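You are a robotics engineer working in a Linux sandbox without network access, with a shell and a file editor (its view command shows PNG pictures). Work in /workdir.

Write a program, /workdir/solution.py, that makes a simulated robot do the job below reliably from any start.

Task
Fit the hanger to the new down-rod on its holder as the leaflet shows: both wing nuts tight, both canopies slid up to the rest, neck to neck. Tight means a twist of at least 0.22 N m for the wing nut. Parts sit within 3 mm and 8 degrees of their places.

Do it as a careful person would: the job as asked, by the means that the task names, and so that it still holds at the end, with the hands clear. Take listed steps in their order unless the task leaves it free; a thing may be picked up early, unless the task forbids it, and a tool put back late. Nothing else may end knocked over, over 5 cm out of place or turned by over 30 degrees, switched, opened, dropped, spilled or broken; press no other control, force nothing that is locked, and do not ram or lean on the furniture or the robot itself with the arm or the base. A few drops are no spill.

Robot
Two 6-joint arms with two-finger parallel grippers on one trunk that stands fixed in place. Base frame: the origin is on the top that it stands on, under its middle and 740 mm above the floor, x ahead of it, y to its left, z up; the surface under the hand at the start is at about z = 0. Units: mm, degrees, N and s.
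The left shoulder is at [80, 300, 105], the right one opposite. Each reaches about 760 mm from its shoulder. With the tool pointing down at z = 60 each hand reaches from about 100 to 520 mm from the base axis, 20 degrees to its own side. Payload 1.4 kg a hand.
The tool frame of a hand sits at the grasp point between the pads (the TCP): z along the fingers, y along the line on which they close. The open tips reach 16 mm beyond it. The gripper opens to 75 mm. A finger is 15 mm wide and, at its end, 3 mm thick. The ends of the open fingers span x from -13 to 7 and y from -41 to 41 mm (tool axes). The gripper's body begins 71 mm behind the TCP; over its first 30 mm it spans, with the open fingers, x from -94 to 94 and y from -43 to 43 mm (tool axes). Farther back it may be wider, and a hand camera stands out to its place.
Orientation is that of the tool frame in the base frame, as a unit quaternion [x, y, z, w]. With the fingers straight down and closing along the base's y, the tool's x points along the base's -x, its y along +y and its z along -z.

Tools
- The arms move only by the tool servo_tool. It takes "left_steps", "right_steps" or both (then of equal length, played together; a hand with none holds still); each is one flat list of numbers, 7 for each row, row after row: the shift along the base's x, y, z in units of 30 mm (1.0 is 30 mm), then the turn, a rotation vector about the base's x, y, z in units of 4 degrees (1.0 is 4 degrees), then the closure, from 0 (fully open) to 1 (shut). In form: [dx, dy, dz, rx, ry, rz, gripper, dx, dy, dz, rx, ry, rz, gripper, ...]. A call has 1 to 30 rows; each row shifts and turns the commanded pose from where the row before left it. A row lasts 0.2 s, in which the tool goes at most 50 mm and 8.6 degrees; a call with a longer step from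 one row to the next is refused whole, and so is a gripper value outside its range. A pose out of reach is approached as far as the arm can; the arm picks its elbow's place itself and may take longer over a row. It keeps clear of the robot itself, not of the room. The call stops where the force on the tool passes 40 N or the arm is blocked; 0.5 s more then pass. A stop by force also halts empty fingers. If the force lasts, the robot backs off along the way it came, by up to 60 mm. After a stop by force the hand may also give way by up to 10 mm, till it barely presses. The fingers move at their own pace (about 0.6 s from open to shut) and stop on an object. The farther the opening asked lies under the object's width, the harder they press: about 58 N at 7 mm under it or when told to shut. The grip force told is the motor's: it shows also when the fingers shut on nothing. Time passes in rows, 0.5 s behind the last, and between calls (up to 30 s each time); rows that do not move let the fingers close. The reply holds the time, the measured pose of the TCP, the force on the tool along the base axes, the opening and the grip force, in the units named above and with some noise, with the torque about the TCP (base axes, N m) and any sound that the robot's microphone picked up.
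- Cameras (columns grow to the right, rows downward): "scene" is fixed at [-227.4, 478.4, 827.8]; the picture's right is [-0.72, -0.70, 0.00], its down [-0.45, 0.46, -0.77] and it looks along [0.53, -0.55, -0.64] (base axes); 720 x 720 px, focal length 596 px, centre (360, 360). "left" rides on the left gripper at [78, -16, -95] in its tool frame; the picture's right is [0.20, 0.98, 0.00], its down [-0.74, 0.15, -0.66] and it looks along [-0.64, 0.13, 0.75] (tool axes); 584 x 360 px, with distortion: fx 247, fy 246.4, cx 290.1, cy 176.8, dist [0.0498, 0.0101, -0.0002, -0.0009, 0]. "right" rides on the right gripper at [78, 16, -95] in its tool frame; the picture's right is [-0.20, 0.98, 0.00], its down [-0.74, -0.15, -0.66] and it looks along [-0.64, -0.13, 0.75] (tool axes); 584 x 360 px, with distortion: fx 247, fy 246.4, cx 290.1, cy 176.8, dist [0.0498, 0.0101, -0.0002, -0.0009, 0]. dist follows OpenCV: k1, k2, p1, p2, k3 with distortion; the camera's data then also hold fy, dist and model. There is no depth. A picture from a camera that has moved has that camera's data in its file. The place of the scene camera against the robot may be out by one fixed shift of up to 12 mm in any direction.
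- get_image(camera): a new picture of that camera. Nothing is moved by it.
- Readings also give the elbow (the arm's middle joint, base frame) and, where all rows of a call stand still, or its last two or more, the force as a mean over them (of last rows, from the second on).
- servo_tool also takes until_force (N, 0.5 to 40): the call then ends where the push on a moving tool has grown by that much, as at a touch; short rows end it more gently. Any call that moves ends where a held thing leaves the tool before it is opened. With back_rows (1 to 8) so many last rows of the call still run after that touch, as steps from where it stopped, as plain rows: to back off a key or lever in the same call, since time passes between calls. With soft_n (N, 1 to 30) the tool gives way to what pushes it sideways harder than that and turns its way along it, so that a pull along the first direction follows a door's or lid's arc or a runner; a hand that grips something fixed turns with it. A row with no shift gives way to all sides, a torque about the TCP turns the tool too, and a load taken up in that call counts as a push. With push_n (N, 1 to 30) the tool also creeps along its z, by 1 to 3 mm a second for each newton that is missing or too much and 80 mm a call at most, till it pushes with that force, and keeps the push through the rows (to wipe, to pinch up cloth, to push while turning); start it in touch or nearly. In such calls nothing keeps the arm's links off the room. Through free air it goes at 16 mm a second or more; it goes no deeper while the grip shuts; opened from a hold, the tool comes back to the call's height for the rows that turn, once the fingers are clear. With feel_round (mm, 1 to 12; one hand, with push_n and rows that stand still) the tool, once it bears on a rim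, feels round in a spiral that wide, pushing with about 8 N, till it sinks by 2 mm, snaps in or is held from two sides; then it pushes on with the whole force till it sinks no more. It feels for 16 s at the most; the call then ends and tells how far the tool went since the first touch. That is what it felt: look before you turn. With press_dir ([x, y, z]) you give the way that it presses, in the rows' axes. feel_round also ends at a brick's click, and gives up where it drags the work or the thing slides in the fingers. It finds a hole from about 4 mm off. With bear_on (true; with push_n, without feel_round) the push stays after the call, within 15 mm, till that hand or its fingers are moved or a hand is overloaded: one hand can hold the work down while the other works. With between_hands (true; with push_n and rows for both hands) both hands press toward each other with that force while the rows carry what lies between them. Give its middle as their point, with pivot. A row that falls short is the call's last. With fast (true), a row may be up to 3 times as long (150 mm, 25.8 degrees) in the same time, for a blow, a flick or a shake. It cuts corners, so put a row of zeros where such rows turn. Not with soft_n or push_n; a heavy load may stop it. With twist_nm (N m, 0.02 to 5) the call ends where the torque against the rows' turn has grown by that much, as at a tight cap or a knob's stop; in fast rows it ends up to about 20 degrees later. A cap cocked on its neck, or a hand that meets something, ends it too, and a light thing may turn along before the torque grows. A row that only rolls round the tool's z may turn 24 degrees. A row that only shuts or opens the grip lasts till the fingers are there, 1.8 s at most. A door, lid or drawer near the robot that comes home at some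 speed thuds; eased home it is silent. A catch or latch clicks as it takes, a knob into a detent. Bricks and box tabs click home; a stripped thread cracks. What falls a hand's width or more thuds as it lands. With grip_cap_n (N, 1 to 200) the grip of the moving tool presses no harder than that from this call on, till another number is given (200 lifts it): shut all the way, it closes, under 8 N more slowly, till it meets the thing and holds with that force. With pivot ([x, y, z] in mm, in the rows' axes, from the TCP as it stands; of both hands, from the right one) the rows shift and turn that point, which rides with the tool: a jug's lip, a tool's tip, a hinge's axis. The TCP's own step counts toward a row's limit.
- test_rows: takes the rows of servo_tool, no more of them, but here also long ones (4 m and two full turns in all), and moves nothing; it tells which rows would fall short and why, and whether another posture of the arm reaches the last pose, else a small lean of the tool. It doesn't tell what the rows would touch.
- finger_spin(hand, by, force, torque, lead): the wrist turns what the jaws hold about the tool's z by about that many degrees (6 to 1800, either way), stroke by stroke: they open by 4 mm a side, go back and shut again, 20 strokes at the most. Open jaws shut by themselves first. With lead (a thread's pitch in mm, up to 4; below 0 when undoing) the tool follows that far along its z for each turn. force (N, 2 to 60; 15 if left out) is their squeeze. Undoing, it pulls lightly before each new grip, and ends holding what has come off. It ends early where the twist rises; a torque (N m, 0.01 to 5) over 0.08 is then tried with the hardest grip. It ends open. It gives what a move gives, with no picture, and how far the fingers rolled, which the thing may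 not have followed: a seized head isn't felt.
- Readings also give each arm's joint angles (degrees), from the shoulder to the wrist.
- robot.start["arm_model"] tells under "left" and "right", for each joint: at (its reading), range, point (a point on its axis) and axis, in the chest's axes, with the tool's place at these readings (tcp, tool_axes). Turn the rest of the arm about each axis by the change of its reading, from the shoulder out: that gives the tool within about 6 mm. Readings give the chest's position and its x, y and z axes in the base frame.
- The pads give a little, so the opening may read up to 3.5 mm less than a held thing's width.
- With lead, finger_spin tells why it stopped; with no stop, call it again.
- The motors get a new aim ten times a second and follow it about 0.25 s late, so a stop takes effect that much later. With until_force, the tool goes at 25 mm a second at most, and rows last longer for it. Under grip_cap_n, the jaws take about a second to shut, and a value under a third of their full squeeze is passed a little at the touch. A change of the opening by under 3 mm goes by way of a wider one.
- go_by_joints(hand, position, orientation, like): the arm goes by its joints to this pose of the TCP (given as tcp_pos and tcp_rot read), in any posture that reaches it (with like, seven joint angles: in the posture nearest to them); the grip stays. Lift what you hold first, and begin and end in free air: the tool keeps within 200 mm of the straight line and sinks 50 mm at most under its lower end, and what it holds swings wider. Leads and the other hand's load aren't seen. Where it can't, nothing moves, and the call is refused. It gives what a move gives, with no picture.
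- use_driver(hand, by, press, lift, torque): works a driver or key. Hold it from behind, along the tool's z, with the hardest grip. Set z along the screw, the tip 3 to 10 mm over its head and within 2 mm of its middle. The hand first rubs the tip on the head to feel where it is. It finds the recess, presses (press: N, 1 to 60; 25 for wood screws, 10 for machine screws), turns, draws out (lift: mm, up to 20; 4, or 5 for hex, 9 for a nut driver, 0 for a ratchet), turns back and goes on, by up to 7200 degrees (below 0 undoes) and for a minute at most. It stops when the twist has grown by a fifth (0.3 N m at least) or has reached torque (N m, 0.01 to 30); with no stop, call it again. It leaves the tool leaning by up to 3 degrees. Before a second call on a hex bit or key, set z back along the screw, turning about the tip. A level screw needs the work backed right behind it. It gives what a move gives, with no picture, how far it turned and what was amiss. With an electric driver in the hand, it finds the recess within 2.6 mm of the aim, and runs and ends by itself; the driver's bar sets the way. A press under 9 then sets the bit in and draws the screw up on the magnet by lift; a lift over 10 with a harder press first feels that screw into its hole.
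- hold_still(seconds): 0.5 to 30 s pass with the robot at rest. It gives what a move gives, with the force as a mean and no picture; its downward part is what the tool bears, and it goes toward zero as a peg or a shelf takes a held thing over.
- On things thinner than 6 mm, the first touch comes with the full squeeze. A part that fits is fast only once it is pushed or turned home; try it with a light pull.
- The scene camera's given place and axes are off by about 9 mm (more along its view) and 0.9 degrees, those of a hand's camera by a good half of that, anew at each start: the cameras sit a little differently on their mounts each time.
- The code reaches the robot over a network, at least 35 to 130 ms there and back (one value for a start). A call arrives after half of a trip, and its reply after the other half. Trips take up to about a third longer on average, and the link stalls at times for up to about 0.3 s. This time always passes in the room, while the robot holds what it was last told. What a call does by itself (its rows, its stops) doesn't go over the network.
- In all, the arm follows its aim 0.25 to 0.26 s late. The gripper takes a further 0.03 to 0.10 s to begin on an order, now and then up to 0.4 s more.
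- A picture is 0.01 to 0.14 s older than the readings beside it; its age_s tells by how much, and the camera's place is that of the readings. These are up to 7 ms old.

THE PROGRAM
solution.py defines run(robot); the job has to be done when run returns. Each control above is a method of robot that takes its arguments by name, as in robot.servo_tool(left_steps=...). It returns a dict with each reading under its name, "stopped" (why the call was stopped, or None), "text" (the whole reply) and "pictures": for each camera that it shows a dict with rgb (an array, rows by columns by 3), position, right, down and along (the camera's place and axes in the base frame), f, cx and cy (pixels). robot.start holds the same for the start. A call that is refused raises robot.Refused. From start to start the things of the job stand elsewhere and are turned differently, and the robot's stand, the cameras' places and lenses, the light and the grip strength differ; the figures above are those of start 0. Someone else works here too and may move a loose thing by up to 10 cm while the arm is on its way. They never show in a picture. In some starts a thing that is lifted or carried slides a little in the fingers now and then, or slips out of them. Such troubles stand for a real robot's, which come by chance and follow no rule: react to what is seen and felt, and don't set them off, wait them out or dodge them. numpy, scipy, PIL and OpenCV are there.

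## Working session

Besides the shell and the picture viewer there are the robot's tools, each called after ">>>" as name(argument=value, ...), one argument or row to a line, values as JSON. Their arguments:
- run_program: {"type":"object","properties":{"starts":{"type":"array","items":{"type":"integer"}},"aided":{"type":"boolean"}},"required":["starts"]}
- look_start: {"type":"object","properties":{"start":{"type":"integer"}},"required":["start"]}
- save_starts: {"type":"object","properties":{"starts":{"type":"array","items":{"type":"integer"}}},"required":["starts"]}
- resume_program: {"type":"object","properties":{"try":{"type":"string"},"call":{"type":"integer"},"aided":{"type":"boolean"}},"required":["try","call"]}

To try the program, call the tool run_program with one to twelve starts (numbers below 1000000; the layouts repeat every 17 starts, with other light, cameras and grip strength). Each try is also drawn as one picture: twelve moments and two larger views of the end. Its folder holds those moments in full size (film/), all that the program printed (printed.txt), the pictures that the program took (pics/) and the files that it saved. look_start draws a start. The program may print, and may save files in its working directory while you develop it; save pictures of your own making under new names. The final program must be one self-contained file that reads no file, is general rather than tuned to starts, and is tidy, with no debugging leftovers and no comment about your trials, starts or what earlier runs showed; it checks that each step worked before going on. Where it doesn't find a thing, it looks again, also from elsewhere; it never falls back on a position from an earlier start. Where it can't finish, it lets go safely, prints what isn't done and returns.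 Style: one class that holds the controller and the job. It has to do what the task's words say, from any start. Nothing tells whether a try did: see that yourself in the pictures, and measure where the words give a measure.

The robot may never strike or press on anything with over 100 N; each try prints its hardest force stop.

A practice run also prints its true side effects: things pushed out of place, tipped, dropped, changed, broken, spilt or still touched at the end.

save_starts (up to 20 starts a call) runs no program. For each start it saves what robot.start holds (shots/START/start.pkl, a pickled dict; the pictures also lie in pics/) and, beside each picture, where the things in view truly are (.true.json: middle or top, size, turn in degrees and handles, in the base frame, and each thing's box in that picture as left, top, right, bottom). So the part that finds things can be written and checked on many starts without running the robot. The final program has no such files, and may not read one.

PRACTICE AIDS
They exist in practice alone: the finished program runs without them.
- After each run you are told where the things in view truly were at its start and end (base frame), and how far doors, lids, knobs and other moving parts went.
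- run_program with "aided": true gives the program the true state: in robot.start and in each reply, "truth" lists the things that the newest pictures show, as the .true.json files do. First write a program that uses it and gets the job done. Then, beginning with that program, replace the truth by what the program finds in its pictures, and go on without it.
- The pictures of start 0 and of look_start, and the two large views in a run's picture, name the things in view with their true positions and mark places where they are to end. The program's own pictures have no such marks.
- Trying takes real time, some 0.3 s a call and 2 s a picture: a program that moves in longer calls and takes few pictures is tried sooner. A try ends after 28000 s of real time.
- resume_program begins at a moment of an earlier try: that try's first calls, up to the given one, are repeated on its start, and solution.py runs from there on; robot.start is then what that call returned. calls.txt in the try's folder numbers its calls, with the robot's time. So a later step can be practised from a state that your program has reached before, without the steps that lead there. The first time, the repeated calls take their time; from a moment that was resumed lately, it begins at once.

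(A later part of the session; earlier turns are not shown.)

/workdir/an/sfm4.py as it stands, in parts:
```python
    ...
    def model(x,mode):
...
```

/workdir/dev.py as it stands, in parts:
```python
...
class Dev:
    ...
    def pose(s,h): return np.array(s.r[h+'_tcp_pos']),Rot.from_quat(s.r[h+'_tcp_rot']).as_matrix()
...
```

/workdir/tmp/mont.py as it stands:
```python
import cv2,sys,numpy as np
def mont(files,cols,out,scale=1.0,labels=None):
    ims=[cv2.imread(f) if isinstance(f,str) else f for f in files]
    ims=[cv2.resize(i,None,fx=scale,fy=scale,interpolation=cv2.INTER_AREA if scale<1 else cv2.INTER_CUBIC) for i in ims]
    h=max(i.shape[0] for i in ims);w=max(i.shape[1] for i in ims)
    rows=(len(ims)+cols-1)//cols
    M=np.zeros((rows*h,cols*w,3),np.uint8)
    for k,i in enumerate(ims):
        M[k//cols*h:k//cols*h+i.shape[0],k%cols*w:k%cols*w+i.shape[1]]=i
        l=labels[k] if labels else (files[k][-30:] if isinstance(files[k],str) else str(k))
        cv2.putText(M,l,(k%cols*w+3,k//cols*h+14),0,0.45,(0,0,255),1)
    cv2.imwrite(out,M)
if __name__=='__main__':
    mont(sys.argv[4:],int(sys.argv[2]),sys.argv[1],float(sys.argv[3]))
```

>>> run_program(
  starts=[2],
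)

```text
start 2: the program ran to its end; ended at 168 s after 165 calls; force stops 0; side effects: none; picture: runs/007_start2/film.png
truly, at the start (base frame, mm): hanger bolt middle [457.0, 183.0, 21.0], turned -1.0 degrees; hanger bolt middle [387.0, -289.0, 21.0], turned 118.0 degrees; hanger strap middle [309.0, -97.0, 14.0], turned -100.0 degrees; new down-rod middle [354.0, -549.0, 9.0], turned -87.0 degrees; brass bush middle [479.0, -45.0, 9.0], turned 35.0 degrees; rubber reel middle [405.0, -134.0, 9.0], turned -148.0 degrees; hanger strap middle [303.0, -239.0, 9.0], turned -90.0 degrees; wide washer middle [403.0, 118.0, 9.0], turned -93.0 degrees; wide washer middle [333.0, 48.0, 13.0], turned -60.0 degrees; new canopy middle [409.0, -372.0, 26.0], turned -98.0 degrees; new canopy middle [602.0, -620.0, 26.0], turned 93.0 degrees; wing nut middle [423.0, -20.0, 6.0], turned -144.0 degrees; wing nut middle [209.0, -96.0, 9.0], turned -168.0 degrees; yellow plug middle [399.0, 242.0, 7.0], turned -90.0 degrees; yellow plug middle [399.0, 358.0, 7.0], turned -90.0 degrees; yellow test lead middle [287.0, 300.0, 3.0]
truly, at the end (base frame, mm): hanger bolt middle [457.0, 183.0, 21.0], turned -1.0 degrees; hanger bolt middle [387.0, -289.0, 21.0], turned 118.0 degrees; hanger strap middle [309.0, -97.0, 14.0], turned -100.0 degrees; new down-rod middle [354.0, -549.0, 9.0], turned -87.0 degrees; brass bush middle [479.0, -45.0, 9.0], turned 35.0 degrees; rubber reel middle [405.0, -134.0, 9.0], turned -148.0 degrees; hanger strap middle [303.0, -239.0, 9.0], turned -90.0 degrees; wide washer middle [403.0, 118.0, 9.0], turned -93.0 degrees; wide washer middle [333.0, 48.0, 13.0], turned -60.0 degrees; new canopy middle [435.0, -420.0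, 26.0], turned 116.0 degrees; new canopy middle [602.0, -620.0, 26.0], turned 93.0 degrees; wing nut middle [423.0, -20.0, 6.0], turned -144.0 degrees; wing nut middle [209.0, -96.0, 9.0], turned -168.0 degrees; yellow plug middle [399.0, 242.0, 7.0], turned -90.0 degrees; yellow plug middle [399.0, 358.0, 7.0], turned -90.0 degrees; yellow test lead middle [287.0, 300.0, 3.0]
5]
 [-0.5 -0.5 -0.5 -0.5 -0.4 -0.4 -0.4 -0.4 -0.3 -0.3 -0.3 -0.3]]
5 zero rows [[-2.1 -2.1 -2.  -2.  -2.  -2.  -2.  -2. ]
 [ 1.5  1.5  1.5  1.5  1.5  1.4  1.4  1.4]
 [-0.2 -0.2 -0.2 -0.1 -0.1 -0.1 -0.1  0.1]]
tiny rows [[-2.  -2.  -2.  -2.  -2.  -2.  -2.  -2.  -2.  -2.  -1.9 -1.9]
 [ 1.4  1.4  1.4  1.4  1.4  1.3  1.3  1.3  1.3  1.3  1.3  1.3]
 [ 0.1  0.1  0.1  0.1  0.1  0.1  0.1  0.1  0.2  0.2  0.2  0.2]]
0.2 y rows [[-1.9 -1.9 -2.  -2.  -1.9 -1.9 -1.9 -1.9 -1.7 -1.6 -1.6 -1.5 -1.5 -1.4 -1.4 -1.5 -1.5 -1.4 -1.4 -1.4]
 [ 1.4  1.   1.   1.   1.2  1.7  1.8  1.8  2.6  2.6  3.1  3.4  3.5  3.6  3.6  4.5  4.5  4.3  4.3  4.3]
 [ 0.1 -0.1 -0.1 -0.1 -0.2  0.  -0.2 -0.2 -0.3 -0.3 -0.3 -0.2 -0.2 -0.1 -0.1 -0.2 -0.2 -0.3 -0.3 -0.2]]
-0.2 x rows [[-1.4 -1.4 -1.5 -2.  -2.  -1.9 -2.8 -2.7 -3.8 -3.7 -3.7 -3.7 -4.6 -4.4 -4.5 -4.5 -5.2 -5.2 -5.3 -5.5]
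 [ 4.3  4.3  5.3  5.3  5.3  5.4  5.   5.   4.4  4.4  4.4  4.4  4.1  4.1  4.5  4.4  4.4  4.4  4.4  4.7]
 [-0.2 -0.2 -0.2 -0.5 -0.4 -0.3 -1.4 -1.4 -1.7 -1.7 -1.6 -1.6 -1.2 -1.2 -0.7 -0.8 -1.3 -1.2 -1.2 -0.7]]
gain 0.5 [[2.24 1.78 0.89 0.78 0.34 0.34 0.8  0.91 0.89]
 [4.93 2.44 0.7  0.6  0.52 1.02 0.29 0.28 0.83]
 [4.33 3.02 0.99 0.49 0.24 0.24 0.22 0.22 0.22]
 [0.8  0.69 0.32 0.39 0.32 0.32 0.32 0.32 0.29]]
gain 1.0 [[3.43 2.28 1.22 1.41 0.88 1.08 1.15 1.22 0.25]
 [2.46 1.4  0.85 0.61 0.5  0.78 0.27 0.27 0.27]
 [2.44 1.26 1.51 1.24 0.84 0.54 1.3  1.06 0.93]
 [3.52 1.25 1.33 1.51 0.97 0.98 1.78 0.44 1.05]]
repeat down [[ 0.54  0.04  0.74 -0.56 -0.56 -0.26  0.14 -0.66 -0.06  0.64]
 [ 0.09  0.19 -0.61 -0.41 -0.51  0.59 -0.11  0.19  0.09  0.49]
 [ 1.07  0.77  1.07 -1.13 -0.73 -0.63 -0.13 -0.83 -0.63  1.17]]
time_s: 168.3
left_tcp_pos: [400.0, 296.6, 125.2]
left_tcp_rot: [-0.004, 1.0, -0.004, 0.004]
left_contact_force: [0.8, -0.3, 0.5]
left_mean force: [0.39, -0.4, 0.22]
left_torque: [-0.02, 0.02, 0.02]
left_gripper_width: 74.9
left_gripper_force: 0.1
left_joint angles: [0.3, 24.7, 0.0, 74.3, 80.5, 89.5, 0.8]
left_elbow: [190.8, 300.8, 345.3]
right_tcp_pos: [428.9, -294.5, 125.4]
right_tcp_rot: [-0.002, 0.996, 0.001, 0.085]
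right_contact_force: [2.1, 0.4, 1.7]
right_mean force: [2.99, 0.02, 1.88]
right_torque: [0.0, 0.09, -0.01]
right_gripper_width: 75.1
right_gripper_force: 0.0
right_joint angles: [0.8, 22.4, 0.0, 76.7, 71.2, 90.0, 0.6]
right_elbow: [179.6, -298.6, 350.4]
right joints allow a turn about the tool's z of: [120.0, -120.0]
chest position: [-0.1, 0.2, 105.0]
chest axes: [[1.0, 0.0, 0.0], [0.0, 1.0, 0.0], [0.0, 0.0, 1.0]]
```

```bash
cd /workdir; head -32 runs/007_start2/printed.txt
```

```text
right to [ 440. -300.  120.] err [-2.5  1.6 -0.6] [ 0.2  0.7 -0.2] F [-0.5, 0.4, -1.3] w 75.1 
zero rows [[-2.3 -2.3 -2.2 -2.2 -2.2 -2.2 -2.2 -2.2 -2.1 -2.1 -2.1 -2.1]
 [ 1.7  1.7  1.7  1.6  1.6  1.6  1.6  1.6  1.6  1.6  1.6  1.5]
 [-0.5 -0.5 -0.5 -0.5 -0.4 -0.4 -0.4 -0.4 -0.3 -0.3 -0.3 -0.3]]
5 zero rows [[-2.1 -2.1 -2.  -2.  -2.  -2.  -2.  -2. ]
 [ 1.5  1.5  1.5  1.5  1.5  1.4  1.4  1.4]
 [-0.2 -0.2 -0.2 -0.1 -0.1 -0.1 -0.1  0.1]]
tiny rows [[-2.  -2.  -2.  -2.  -2.  -2.  -2.  -2.  -2.  -2.  -1.9 -1.9]
 [ 1.4  1.4  1.4  1.4  1.4  1.3  1.3  1.3  1.3  1.3  1.3  1.3]
 [ 0.1  0.1  0.1  0.1  0.1  0.1  0.1  0.1  0.2  0.2  0.2  0.2]]
0.2 y rows [[-1.9 -1.9 -2.  -2.  -1.9 -1.9 -1.9 -1.9 -1.7 -1.6 -1.6 -1.5 -1.5 -1.4 -1.4 -1.5 -1.5 -1.4 -1.4 -1.4]
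 [ 1.4  1.   1.   1.   1.2  1.7  1.8  1.8  2.6  2.6  3.1  3.4  3.5  3.6  3.6  4.5  4.5  4.3  4.3  4.3]
 [ 0.1 -0.1 -0.1 -0.1 -0.2  0.  -0.2 -0.2 -0.3 -0.3 -0.3 -0.2 -0.2 -0.1 -0.1 -0.2 -0.2 -0.3 -0.3 -0.2]]
-0.2 x rows [[-1.4 -1.4 -1.5 -2.  -2.  -1.9 -2.8 -2.7 -3.8 -3.7 -3.7 -3.7 -4.6 -4.4 -4.5 -4.5 -5.2 -5.2 -5.3 -5.5]
 [ 4.3  4.3  5.3  5.3  5.3  5.4  5.   5.   4.4  4.4  4.4  4.4  4.1  4.1  4.5  4.4  4.4  4.4  4.4  4.7]
 [-0.2 -0.2 -0.2 -0.5 -0.4 -0.3 -1.4 -1.4 -1.7 -1.7 -1.6 -1.6 -1.2 -1.2 -0.7 -0.8 -1.3 -1.2 -1.2 -0.7]]
gain 0.5 [[2.24 1.78 0.89 0.78 0.34 0.34 0.8  0.91 0.89]
 [4.93 2.44 0.7  0.6  0.52 1.02 0.29 0.28 0.83]
 [4.33 3.02 0.99 0.49 0.24 0.24 0.22 0.22 0.22]
 [0.8  0.69 0.32 0.39 0.32 0.32 0.32 0.32 0.29]]
gain 1.0 [[3.43 2.28 1.22 1.41 0.88 1.08 1.15 1.22 0.25]
 [2.46 1.4  0.85 0.61 0.5  0.78 0.27 0.27 0.27]
 [2.44 1.26 1.51 1.24 0.84 0.54 1.3  1.06 0.93]
 [3.52 1.25 1.33 1.51 0.97 0.98 1.78 0.44 1.05]]
repeat down [[ 0.54  0.04  0.74 -0.56 -0.56 -0.26  0.14 -0.66 -0.06  0.64]
 [ 0.09  0.19 -0.61 -0.41 -0.51  0.59 -0.11  0.19  0.09  0.49]
 [ 1.07  0.77  1.07 -1.13 -0.73 -0.63 -0.13 -0.83 -0.63  1.17]]
time_s: 168.3
left_tcp_pos: [400.0, 296.6, 125.2]
left_tcp_rot: [-0.004, 1.0, -0.004, 0.004]
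left_contact_force: [0.8, -0.3, 0.5]
left_mean force: [0.39, -0.4, 0.22]
```

```bash
cd /workdir
cd runs/006_start47; python3 - <<'E'
import sys; sys.path.insert(0,'/workdir/tmp')
from mont import *
ids=[8,10,15,16,18,20,39,41,43,44,45,46,47,49,50]
mont([cv2.imread('s%03d.png'%i)[:260,40:544] for i in ids],3,'/workdir/tmp/a.png',1.0,[str(i) for i in ids])
E
```

```text
(no output)
```

View /workdir/tmp/a.png

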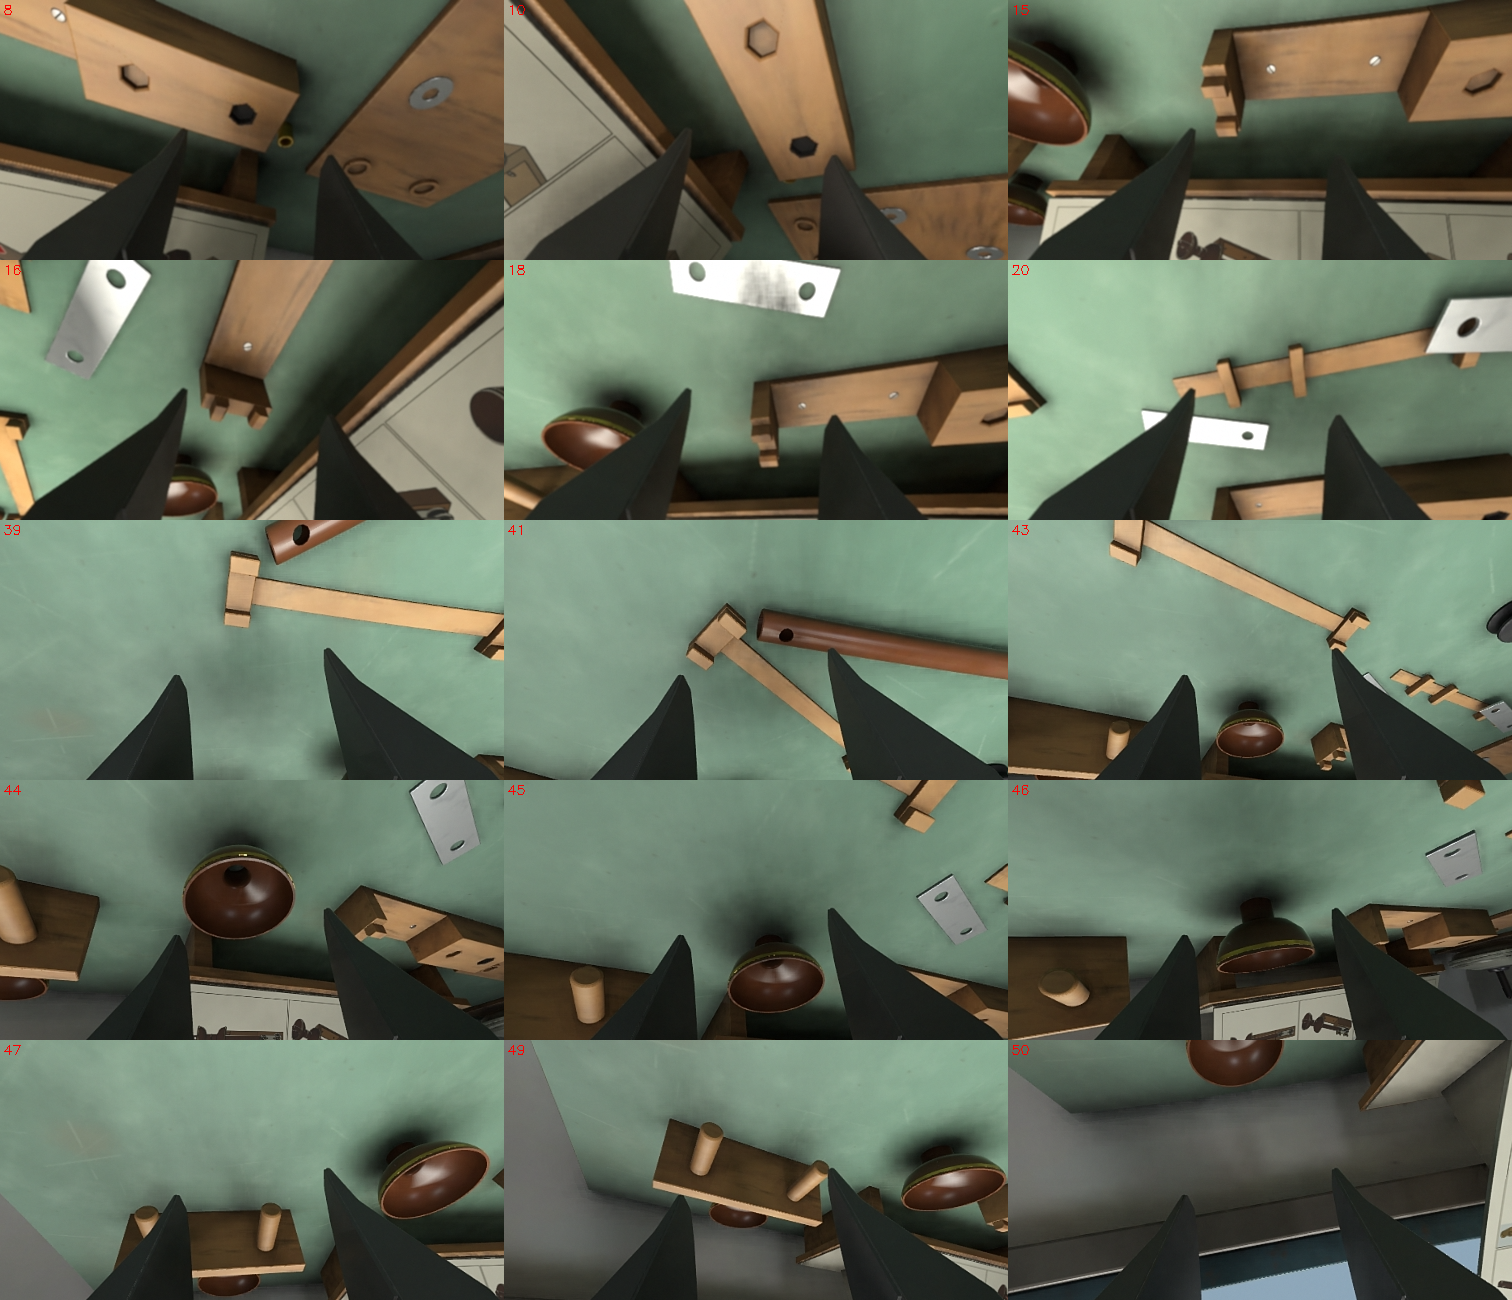

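```bash
cd /workdir; python3 - <<'E'
import sys; sys.path.insert(0,'/workdir/tmp')
from mont import *
fs=[f'shots/{s}/pics/000_{h}.png' for s in range(17) for h in ('left','right')][2:32]
mont([cv2.imread(f)[:270] for f in fs],5,'/workdir/tmp/a.png',0.62,[f[6:8] for f in fs])
E
```

```text
(no output)
```

View /workdir/tmp/a.png

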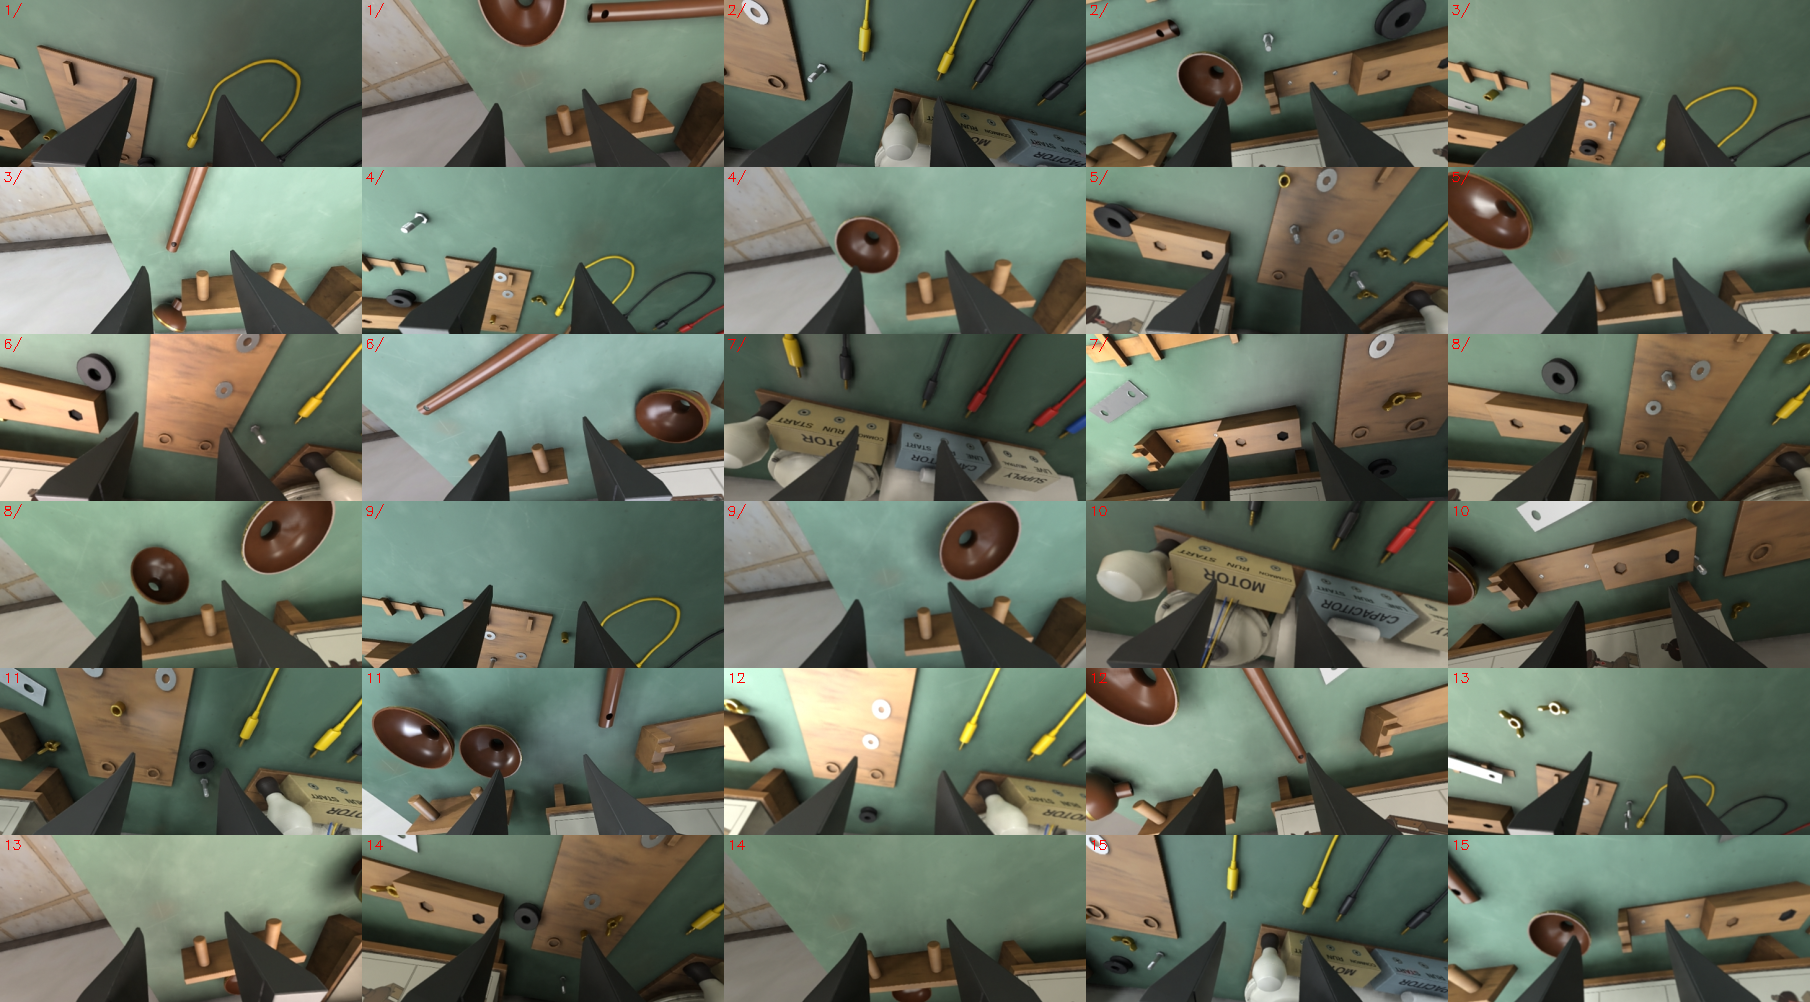

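```bash
cd /workdir; cat > an/common.py <<'E'
import sys; sys.path.insert(0,'/workdir'); sys.path.insert(0,'/workdir/tmp')
import build; open('/workdir/lib.py','w').write(build.source())
from lib import *
from mont import mont
import pickle,glob,time,json
np.set_printoptions(linewidth=200,suppress=True,precision=2)
def crude_mask(h):
    m=np.zeros((360,584),np.uint8); poly=np.array([[212,115],[250,115],[215,290],[335,270],[340,140],[385,140],[540,300],[540,360],[50,360],[70,240]])
    if h=='right': poly[:,0]=584-poly[:,0]; poly[:,0]+=(poly[:,0]>420)*45
    cv2.fillPoly(m,[poly],255); return m
def load(run,pat='s*.pkl'):
    P=[(f,pickle.load(open(f,'rb'))) for f in sorted(glob.glob(f'/workdir/runs/{run}/{pat}'))]
    V=[]
    for f,p in P:
        if p['cam']=='scene': continue
        h=p['cam']; s=p['state']
        V.append(Record(hand=h,rgb=p['rgb'],lens=lens_of(p),given=camera_of(p),camera=camera_of(p),hidden=crude_mask(h),name=f.split('/')[-1][:-4],run=run,width=s[h+'_gripper_width'],tool=pose(s[h+'_tcp_pos'],Rotation.from_quat(s[h+'_tcp_rot']).as_matrix())))
    return V
def draw(view,lines,scale=2,crop=None,col=(0,255,255),off=None):
    im=view.rgb[...,::-1]; x0,y0,x1,y1=crop or (0,0,*view.lens.size)
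    im=cv2.resize(cv2.getRectSubPix(np.ascontiguousarray(im),(int(x1-x0),int(y1-y0)),(x0+(int(x1-x0)-1)/2,y0+(int(y1-y0)-1)/2)),None,fx=scale,fy=scale,interpolation=cv2.INTER_CUBIC)
    for k,l in enumerate(lines):
        if l is None: continue
        px=l.pixels if hasattr(l,'pixels') else l
        for p in (px-[x0,y0]+0.5)*scale-0.5: cv2.circle(im,(int(p[0]*16),int(p[1]*16)),12,[col,(255,0,255),(0,0,255),(255,255,0)][k%4],-1,cv2.LINE_AA,4)
    return im
E
cat > an/fixfit.py <<'E'
from common import *
def pocket(y,y0,y1,d):
    w,h=d['hw'],d['hh']; rect=np.array([[w,y],[w,y1],[-w,y1],[-w,y],[-w,y0],[w,y0]]); hexa=circle(d['paf']/np.sqrt(3),6)+[0,y]; mid=hexa*0+[0,y]
    return loft([ring(mid,0),ring(rect,0),ring(rect,h),ring(hexa,h),ring(hexa,h-d['pd']),ring(mid,h-d['pd'])],WOOD)
def shapes(d):
    w=d['hw']; s=d['sp']
    holder=joined(pocket(0,-s/2,d['hy1'],d),pocket(-s,d['hy0'],-s/2,d),box(-w,w,d['ry1'],d['hy0'],0,d['hb']),box(-w,w,d['ry0'],d['ry1'],0,d['rh']),
        *[box(*sorted((k*d['ci'],k*d['co'])),d['ry0'],d['ry1'],d['rh'],d['ch']) for k in(-1,1)])
    tray=joined(box(-d['tx'],d['tx'],-d['ty'],d['ty'],0,d['th']),
        *[box(d['rx0'],d['rx1'],k*d['rby']-d['rbw'],k*d['rby']+d['rbw'],d['th'],d['rbh']) for k in(-1,1)],
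        *[placed(tube(d['gro'],d['gri'],d['th'],d['grh'],WOOD,16),pose((d['grx'],k*d['gry'],0))) for k in(-1,1)])
    rack=joined(box(-d['sw'],d['sw'],-d['sl'],d['sl'],0,d['sh']),*[box(-d['sx'],d['sx'],k*y-d['st'],k*y+d['st'],0,d['sz']) for k in(-1,1) for y in (d['s1'],d['s2'])])
    cradle=joined(box(-d['cw'],d['cw'],-d['cy'],d['cy'],0,d['cz']),*[box(-d['cx'],d['cx'],k*d['cy']-d['ct'],k*d['cy']+d['ct'],0,d['cb']) for k in(-1,1)],
        *[box(*sorted((j*d['cxi'],j*d['cx'])),k*d['cy']-d['ct'],k*d['cy']+d['ct'],d['cb'],d['cc']) for k in(-1,1) for j in(-1,1)])
    board=joined(box(0,d['bt'],-d['by'],d['by'],0,d['bh']),*[placed(lathe([(0,0),(d['pr'],0),(d['pr'],d['pl']),(0,d['pl'])],WOOD,16),pose((0,k*d['py'],d['pz']),turn(Y,-d['pa']))) for k in(-1,1)])
    return dict(holder=holder,tray=tray,rack=rack,cradle=cradle,board=board)
D=dict(hw=25,hh=42,paf=15,pd=6,sp=63,hy1=24,hy0=-89,hb=8,ry1=-203,ry0=-216,rh=45,ci=11,co=21,ch=57,
 tx=118,ty=74,th=8,rx0=-108,rx1=-76,rby=37.5,rbw=3.5,rbh=18,gro=12,gri=9,grh=12,grx=93,gry=37.5,
 sw=7.5,sl=126,sh=3,sx=16,st=3.5,sz=12,s1=47.5,s2=92.5,cw=8,cy=95,cz=3,cx=19,ct=8,cb=8,cxi=11,cc=16,bt=12,by=85,bh=100,pr=9,pl=55,py=45,pz=55,pa=80)
PL=dict(holder=[454,322,0],tray=[402,478,0],rack=[327,236,0],cradle=[306,-88,0],board=[530,-208,0])
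def frame(p): return pose((p[0],p[1],0),turn(Z,p[2]))
NK=6+6+6+6+6+3
def cam_of(v,x):
    q=v.q+x[:6]+x[6:12]*v.g+x[18:24]*(v.q-[0,20,90,60,0,0])/57.3
    fr=link_frames(v.hand,q); t=fr[-1]@v.mount@pose(x[12:15],turn(x[15:18]))
    t[:3,3]+=x[30]*fr[1][:3,2]+x[31]*fr[2][:3,2]+x[32]*fr[3][:3,2]
    return turned(shifted(t,x[24:27]),turn(x[27:30]),SHOULDER[v.hand])
def prepare(V,start):
    s=pickle.load(open(start,'rb')) if start else None
    for h in HANDS:
        Ms=np.array([inverse(v.tool)@v.given for v in V if v.hand==h]); M=pose(np.median(Ms[:,:3,3],0),Rotation.from_matrix(Ms[:,:3,:3]).mean().as_matrix())
        for v in V:
            if v.hand==h: v.mount=M; v.q=joints_for(h,v.given@inverse(M)); v.g=gravity_torques(link_frames(h,v.q))
if __name__=='__main__':
    from scipy.optimize import least_squares
    V=load('005_start13'); prepare(V,None); P=pickle.load(open('/workdir/an/P13.pkl','rb')); K={}
    pri=np.r_[[4]*6,[.2]*6,[5]*3,[.5]*3,[1e-3]*15]
    for h in HANDS:
        vs=[(v,camera_of(p)) for v,p in zip(V,P) if v.hand==h and p['ok']]
        f=least_squares(lambda x:np.r_[np.concatenate([difference(cam_of(v,np.r_[x,np.zeros(15)]),c)/[2,2,2,.3,.3,.3] for v,c in vs]),x/pri[:18]],np.zeros(18),loss='soft_l1',x_scale=pri[:18]); K[h]=np.r_[f.x,np.zeros(15)]; print(h,f.x,np.median(np.abs(f.fun)))
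    pickle.dump(K,open('/workdir/an/K13.pk','wb'))
    V=load('006_start13'); prepare(V,None); S=shapes(D); world=joined(*[placed(S[k],frame(PL[k])) for k in S]); ims=[]
    for v in V:
        if v.name in('s008','s016','s020','s023','s039','s049'):
            v.camera=cam_of(v,K[v.hand]); t=time.time(); l=outline(v,world,np.eye(4)); find_edges(v,l,5); print(time.time()-t,len(l.pixels)); ims.append(draw(v,[l],1.3,(30,0,554,250)))
    mont(ims,2,'/workdir/tmp/a.png')
E
cd an; python3 fixfit.py
```

```text
left [ 2.26  1.06 -0.79 -0.45  1.   -4.03 -0.    0.01  0.16  0.08  0.05  0.01 -2.33  3.88 -7.17  0.28  0.24  0.21] 0.5859366650606259
right [-1.99  3.71 -5.19  3.95 -3.68 -1.34  0.    0.02  0.04  0.04  0.05  0.01 -0.02  3.86 -0.35 -0.05  0.07  0.04] 0.6128284348489252
0.03385615348815918 706
0.014537334442138672 549
0.025577545166015625 1084
0.012100696563720703 417
0.014250040054321289 615
0.010123729705810547 273
```

View /workdir/tmp/a.png

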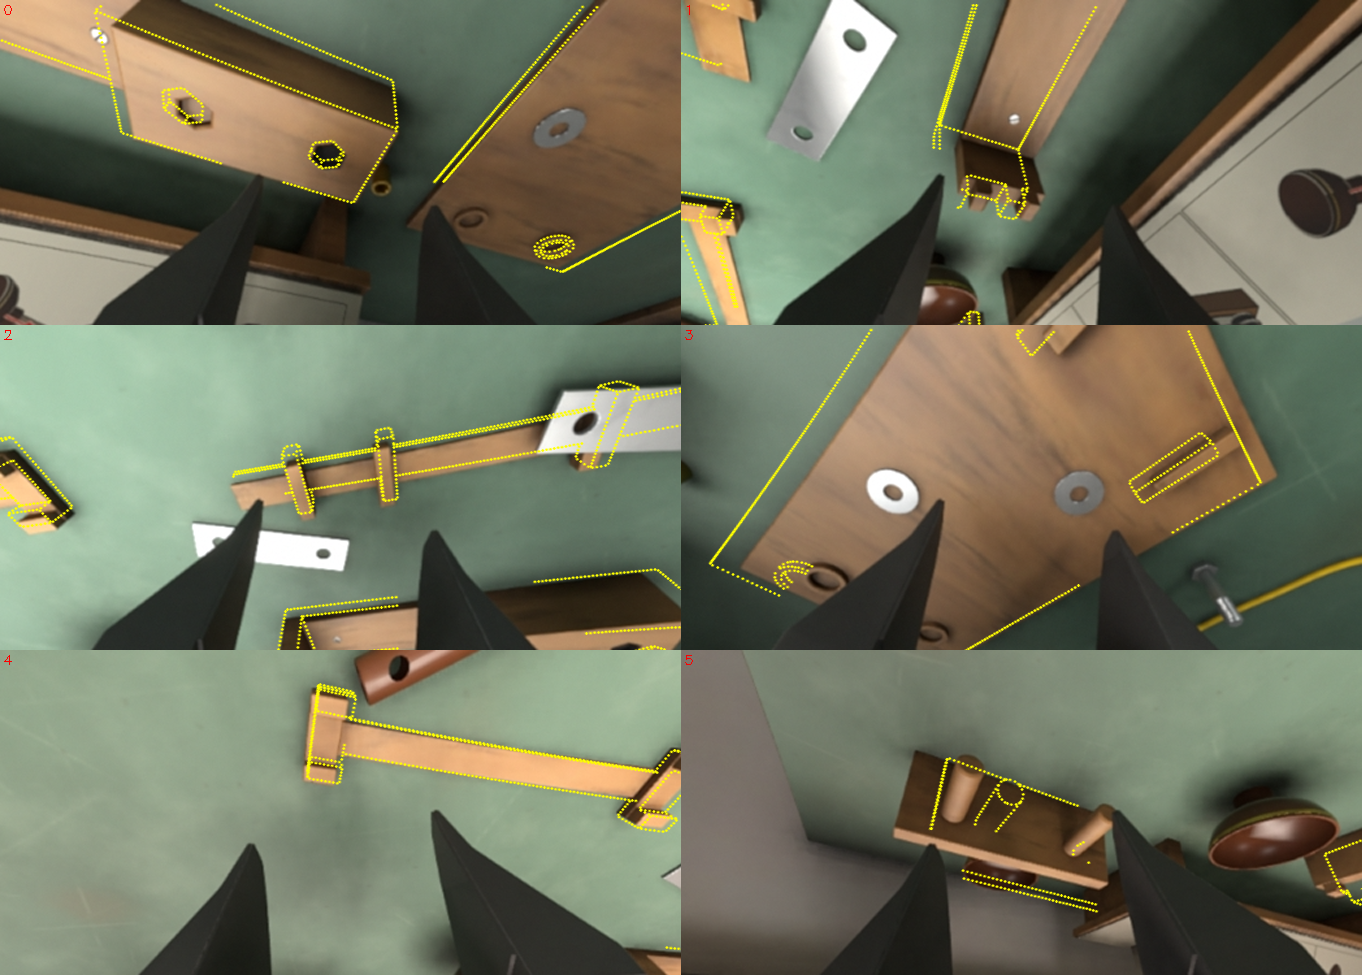

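```bash
cd /workdir/an; cat > fixfit2.py <<'E'
from fixfit import *
import fixfit
def solve(V,K,D,PL,reaches,pri,free_d=True,free_pl=True,dsig=3.,verbose=True):
    names=list(D); keys=sorted({v.key for v in V}); D0=dict(D); fx=list(PL)
    nk=len(keys)*NK; n=nk+3*len(fx)+len(names)
    for reach in reaches:
        def world(D,PL): S=shapes(D); return joined(*[placed(S[k],frame(PL[k])) for k in fx])
        W=world(D,PL); dW=[]
        for k in fx:
            for j in range(3):
                p={a:list(b) for a,b in PL.items()}; p[k][j]+=.01; dW.append((world(D,p).edges-W.edges)/.01)
        for a in names: dW.append((world({**D,a:D[a]+.01},PL).edges-W.edges)/.01 if free_d else 0*W.edges)
        dW=np.array(dW); Js=[];rs=[];ws=[];vi=[]
        for i,v in enumerate(V):
            x=K[v.key]; v.camera=cam_of(v,x); l=outline(v,W,np.eye(4),spacing=4); v.line=l
            if l is None: continue
            off,w=find_edges(v,l,reach); v.off,v.w=off,w
            J=edge_jacobian(v,l,l.points,v.camera[:3,3]); v.J=J
            dc=np.array([difference(cam_of(v,x+.01*e),v.camera)/.01 if p>.002 else np.zeros(6) for e,p in zip(np.eye(NK),pri)])
            A=np.zeros((len(off),n)); k=keys.index(v.key)*NK; A[:,k:k+NK]=-J@dc.T
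            dp=dW[:,l.edge,0]*(1-l.share[:,None])+dW[:,l.edge,1]*l.share[:,None]
            A[:,nk:]=np.einsum('pnk,nk->np',dp,J[:,:3])
            Js.append(A);rs.append(off);ws.append(w)
        A=np.concatenate(Js);r=np.concatenate(rs);w0=np.concatenate(ws)
        sig=np.r_[np.tile(pri,len(keys)),np.tile([10,10,1. if free_pl else 1e-3],len(fx)),[dsig]*len(names)]
        cur=np.r_[np.concatenate([K[k] for k in keys]),np.array([[0,0,PL[k][2]] for k in fx]).ravel(),[D[a]-D0[a] for a in names]]
        dx=np.zeros(n)
        for it in range(6):
            e=r-A@dx; s=max(.3,reach/2.5*.7**it); w=w0/(1+(e/s)**2)**2/max(2,reach/2)**2
            H=(A*w[:,None]).T@A+np.diag(1/sig**2); dx=np.linalg.solve(H,A.T@(w*r)-cur/sig**2)
        for j,k in enumerate(keys): K[k]=K[k]+dx[j*NK:(j+1)*NK]
        for j,k in enumerate(fx): PL[k]=list(np.array(PL[k])+dx[nk+3*j:nk+3*j+3])
        for j,a in enumerate(names): D[a]+=dx[nk+3*len(fx)+j]
        e=r-A@dx; g=w0>.5
        if verbose: print('reach',reach,'n',g.sum(),'med',np.median(np.abs(e[g])).round(3),'in.5',(np.abs(e[g])<.5).mean().round(2),flush=True)
    return np.sqrt(np.diag(np.linalg.inv(H)))
def show(K,D,PL):
    for k in K: x=K[k]; print(k,'off',x[:6],'g',x[6:12].round(3)*10,'mount',x[12:18],'scale',x[18:24],'base',x[24:30],'len',x[30:])
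    print({k:np.round(v,2).tolist() for k,v in PL.items()}); print({k:round(float(v),1) for k,v in D.items()})
PRI=np.r_[[4]*6,[.2]*6,[5]*3,[.5]*3,[1e-3]*15]
if __name__=='__main__':
    V=load('006_start13')[7:]; V=[v for v in V if v.width>70]; V5=load('005_start13')[::2]; prepare(V,None); prepare(V5,None); V+=V5
    K0=pickle.load(open('K13.pk','rb')); K={('13',h):K0[h] for h in HANDS}
    for v in V: v.key=('13',v.hand)
    D.update(by=100,bh=80,py=50); PL['board']=[530,-225,0]
    solve(V,K,D,PL,[20,16,12,10],PRI,False,False); solve(V,K,D,PL,[10,8,6,5,4,3,3,2,2],PRI,True,False); show(K,D,PL)
    pickle.dump((K,D,PL),open('fit1.pk','wb'))
    mont([draw(v,[v.line],1.3,(30,0,554,250)) for v in V[:40] if v.name in('s008','s016','s020','s023','s039','s049')],2,'/workdir/tmp/a.png')
E
time python3 fixfit2.py
```

```text
reach 20 n 35589 med 1.487 in.5 0.19
reach 16 n 36608 med 1.316 in.5 0.22
reach 12 n 36122 med 1.245 in.5 0.24
reach 10 n 35613 med 1.186 in.5 0.26
reach 10 n 35548 med 0.807 in.5 0.35
reach 8 n 34697 med 0.725 in.5 0.38
reach 6 n 32706 med 0.669 in.5 0.4
reach 5 n 32952 med 0.634 in.5 0.41
reach 4 n 31504 med 0.608 in.5 0.43
reach 3 n 31270 med 0.575 in.5 0.45
reach 3 n 30974 med 0.576 in.5 0.45
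reach 2 n 28642 med 0.515 in.5 0.49
reach 2 n 29255 med 0.515 in.5 0.49
('13', 'left') off [ 0.18  0.02  0.4  -0.62  0.48 -5.34] g [ 0.    0.31  1.08 -1.06  1.4   0.06] mount [ -5.35   2.72 -11.52   0.06   0.29   0.3 ] scale [0. 0. 0. 0. 0. 0.] base [0. 0. 0. 0. 0. 0.] len [0. 0. 0.]
('13', 'right') off [-1.83  1.64 -1.84  2.34 -3.79 -0.05] g [ 0.   -0.08  1.26  1.11  0.18  0.01] mount [ 0.44  6.8  -4.13  0.24 -0.05 -0.05] scale [0. 0. 0. 0. 0. 0.] base [0. 0. 0. 0. 0. 0.] len [0. 0. 0.]
{'holder': [455.52, 306.75, 0.0], 'tray': [402.85, 468.33, -0.0], 'rack': [321.96, 224.6, 0.0], 'cradle': [296.83, -91.98, -0.0], 'board': [518.85, -231.74, 0.0]}
{'hw': 25.5, 'hh': 39.0, 'paf': 14.5, 'pd': 1.5, 'sp': 63.4, 'hy1': 27.3, 'hy0': -90.8, 'hb': 7.0, 'ry1': -203.8, 'ry0': -217.5, 'rh': 43.0, 'ci': 10.6, 'co': 19.5, 'ch': 53.6, 'tx': 120.7, 'ty': 74.2, 'th': 6.6, 'rx0': -112.0, 'rx1': -79.3, 'rby': 37.8, 'rbw': 3.8, 'rbh': 15.3, 'gro': 10.0, 'gri': 9.8, 'grh': 8.1, 'grx': 93.9, 'gry': 37.7, 'sw': 7.8, 'sl': 129.0, 'sh': 2.8, 'sx': 15.9, 'st': 3.5, 'sz': 11.4, 's1': 47.6, 's2': 91.8, 'cw': 7.3, 'cy': 95.1, 'cz': 3.9, 'cx': 18.7, 'ct': 7.8, 'cb': 7.8, 'cxi': 11.2, 'cc': 16.4, 'bt': 13.1, 'by': 100.7, 'bh': 76.9, 'pr': 8.6, 'pl': 55.3, 'py': 50.3, 'pz': 54.2, 'pa': 80.0}
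real	0m57.935s
user	0m51.067s
sys	0m2.890s
```

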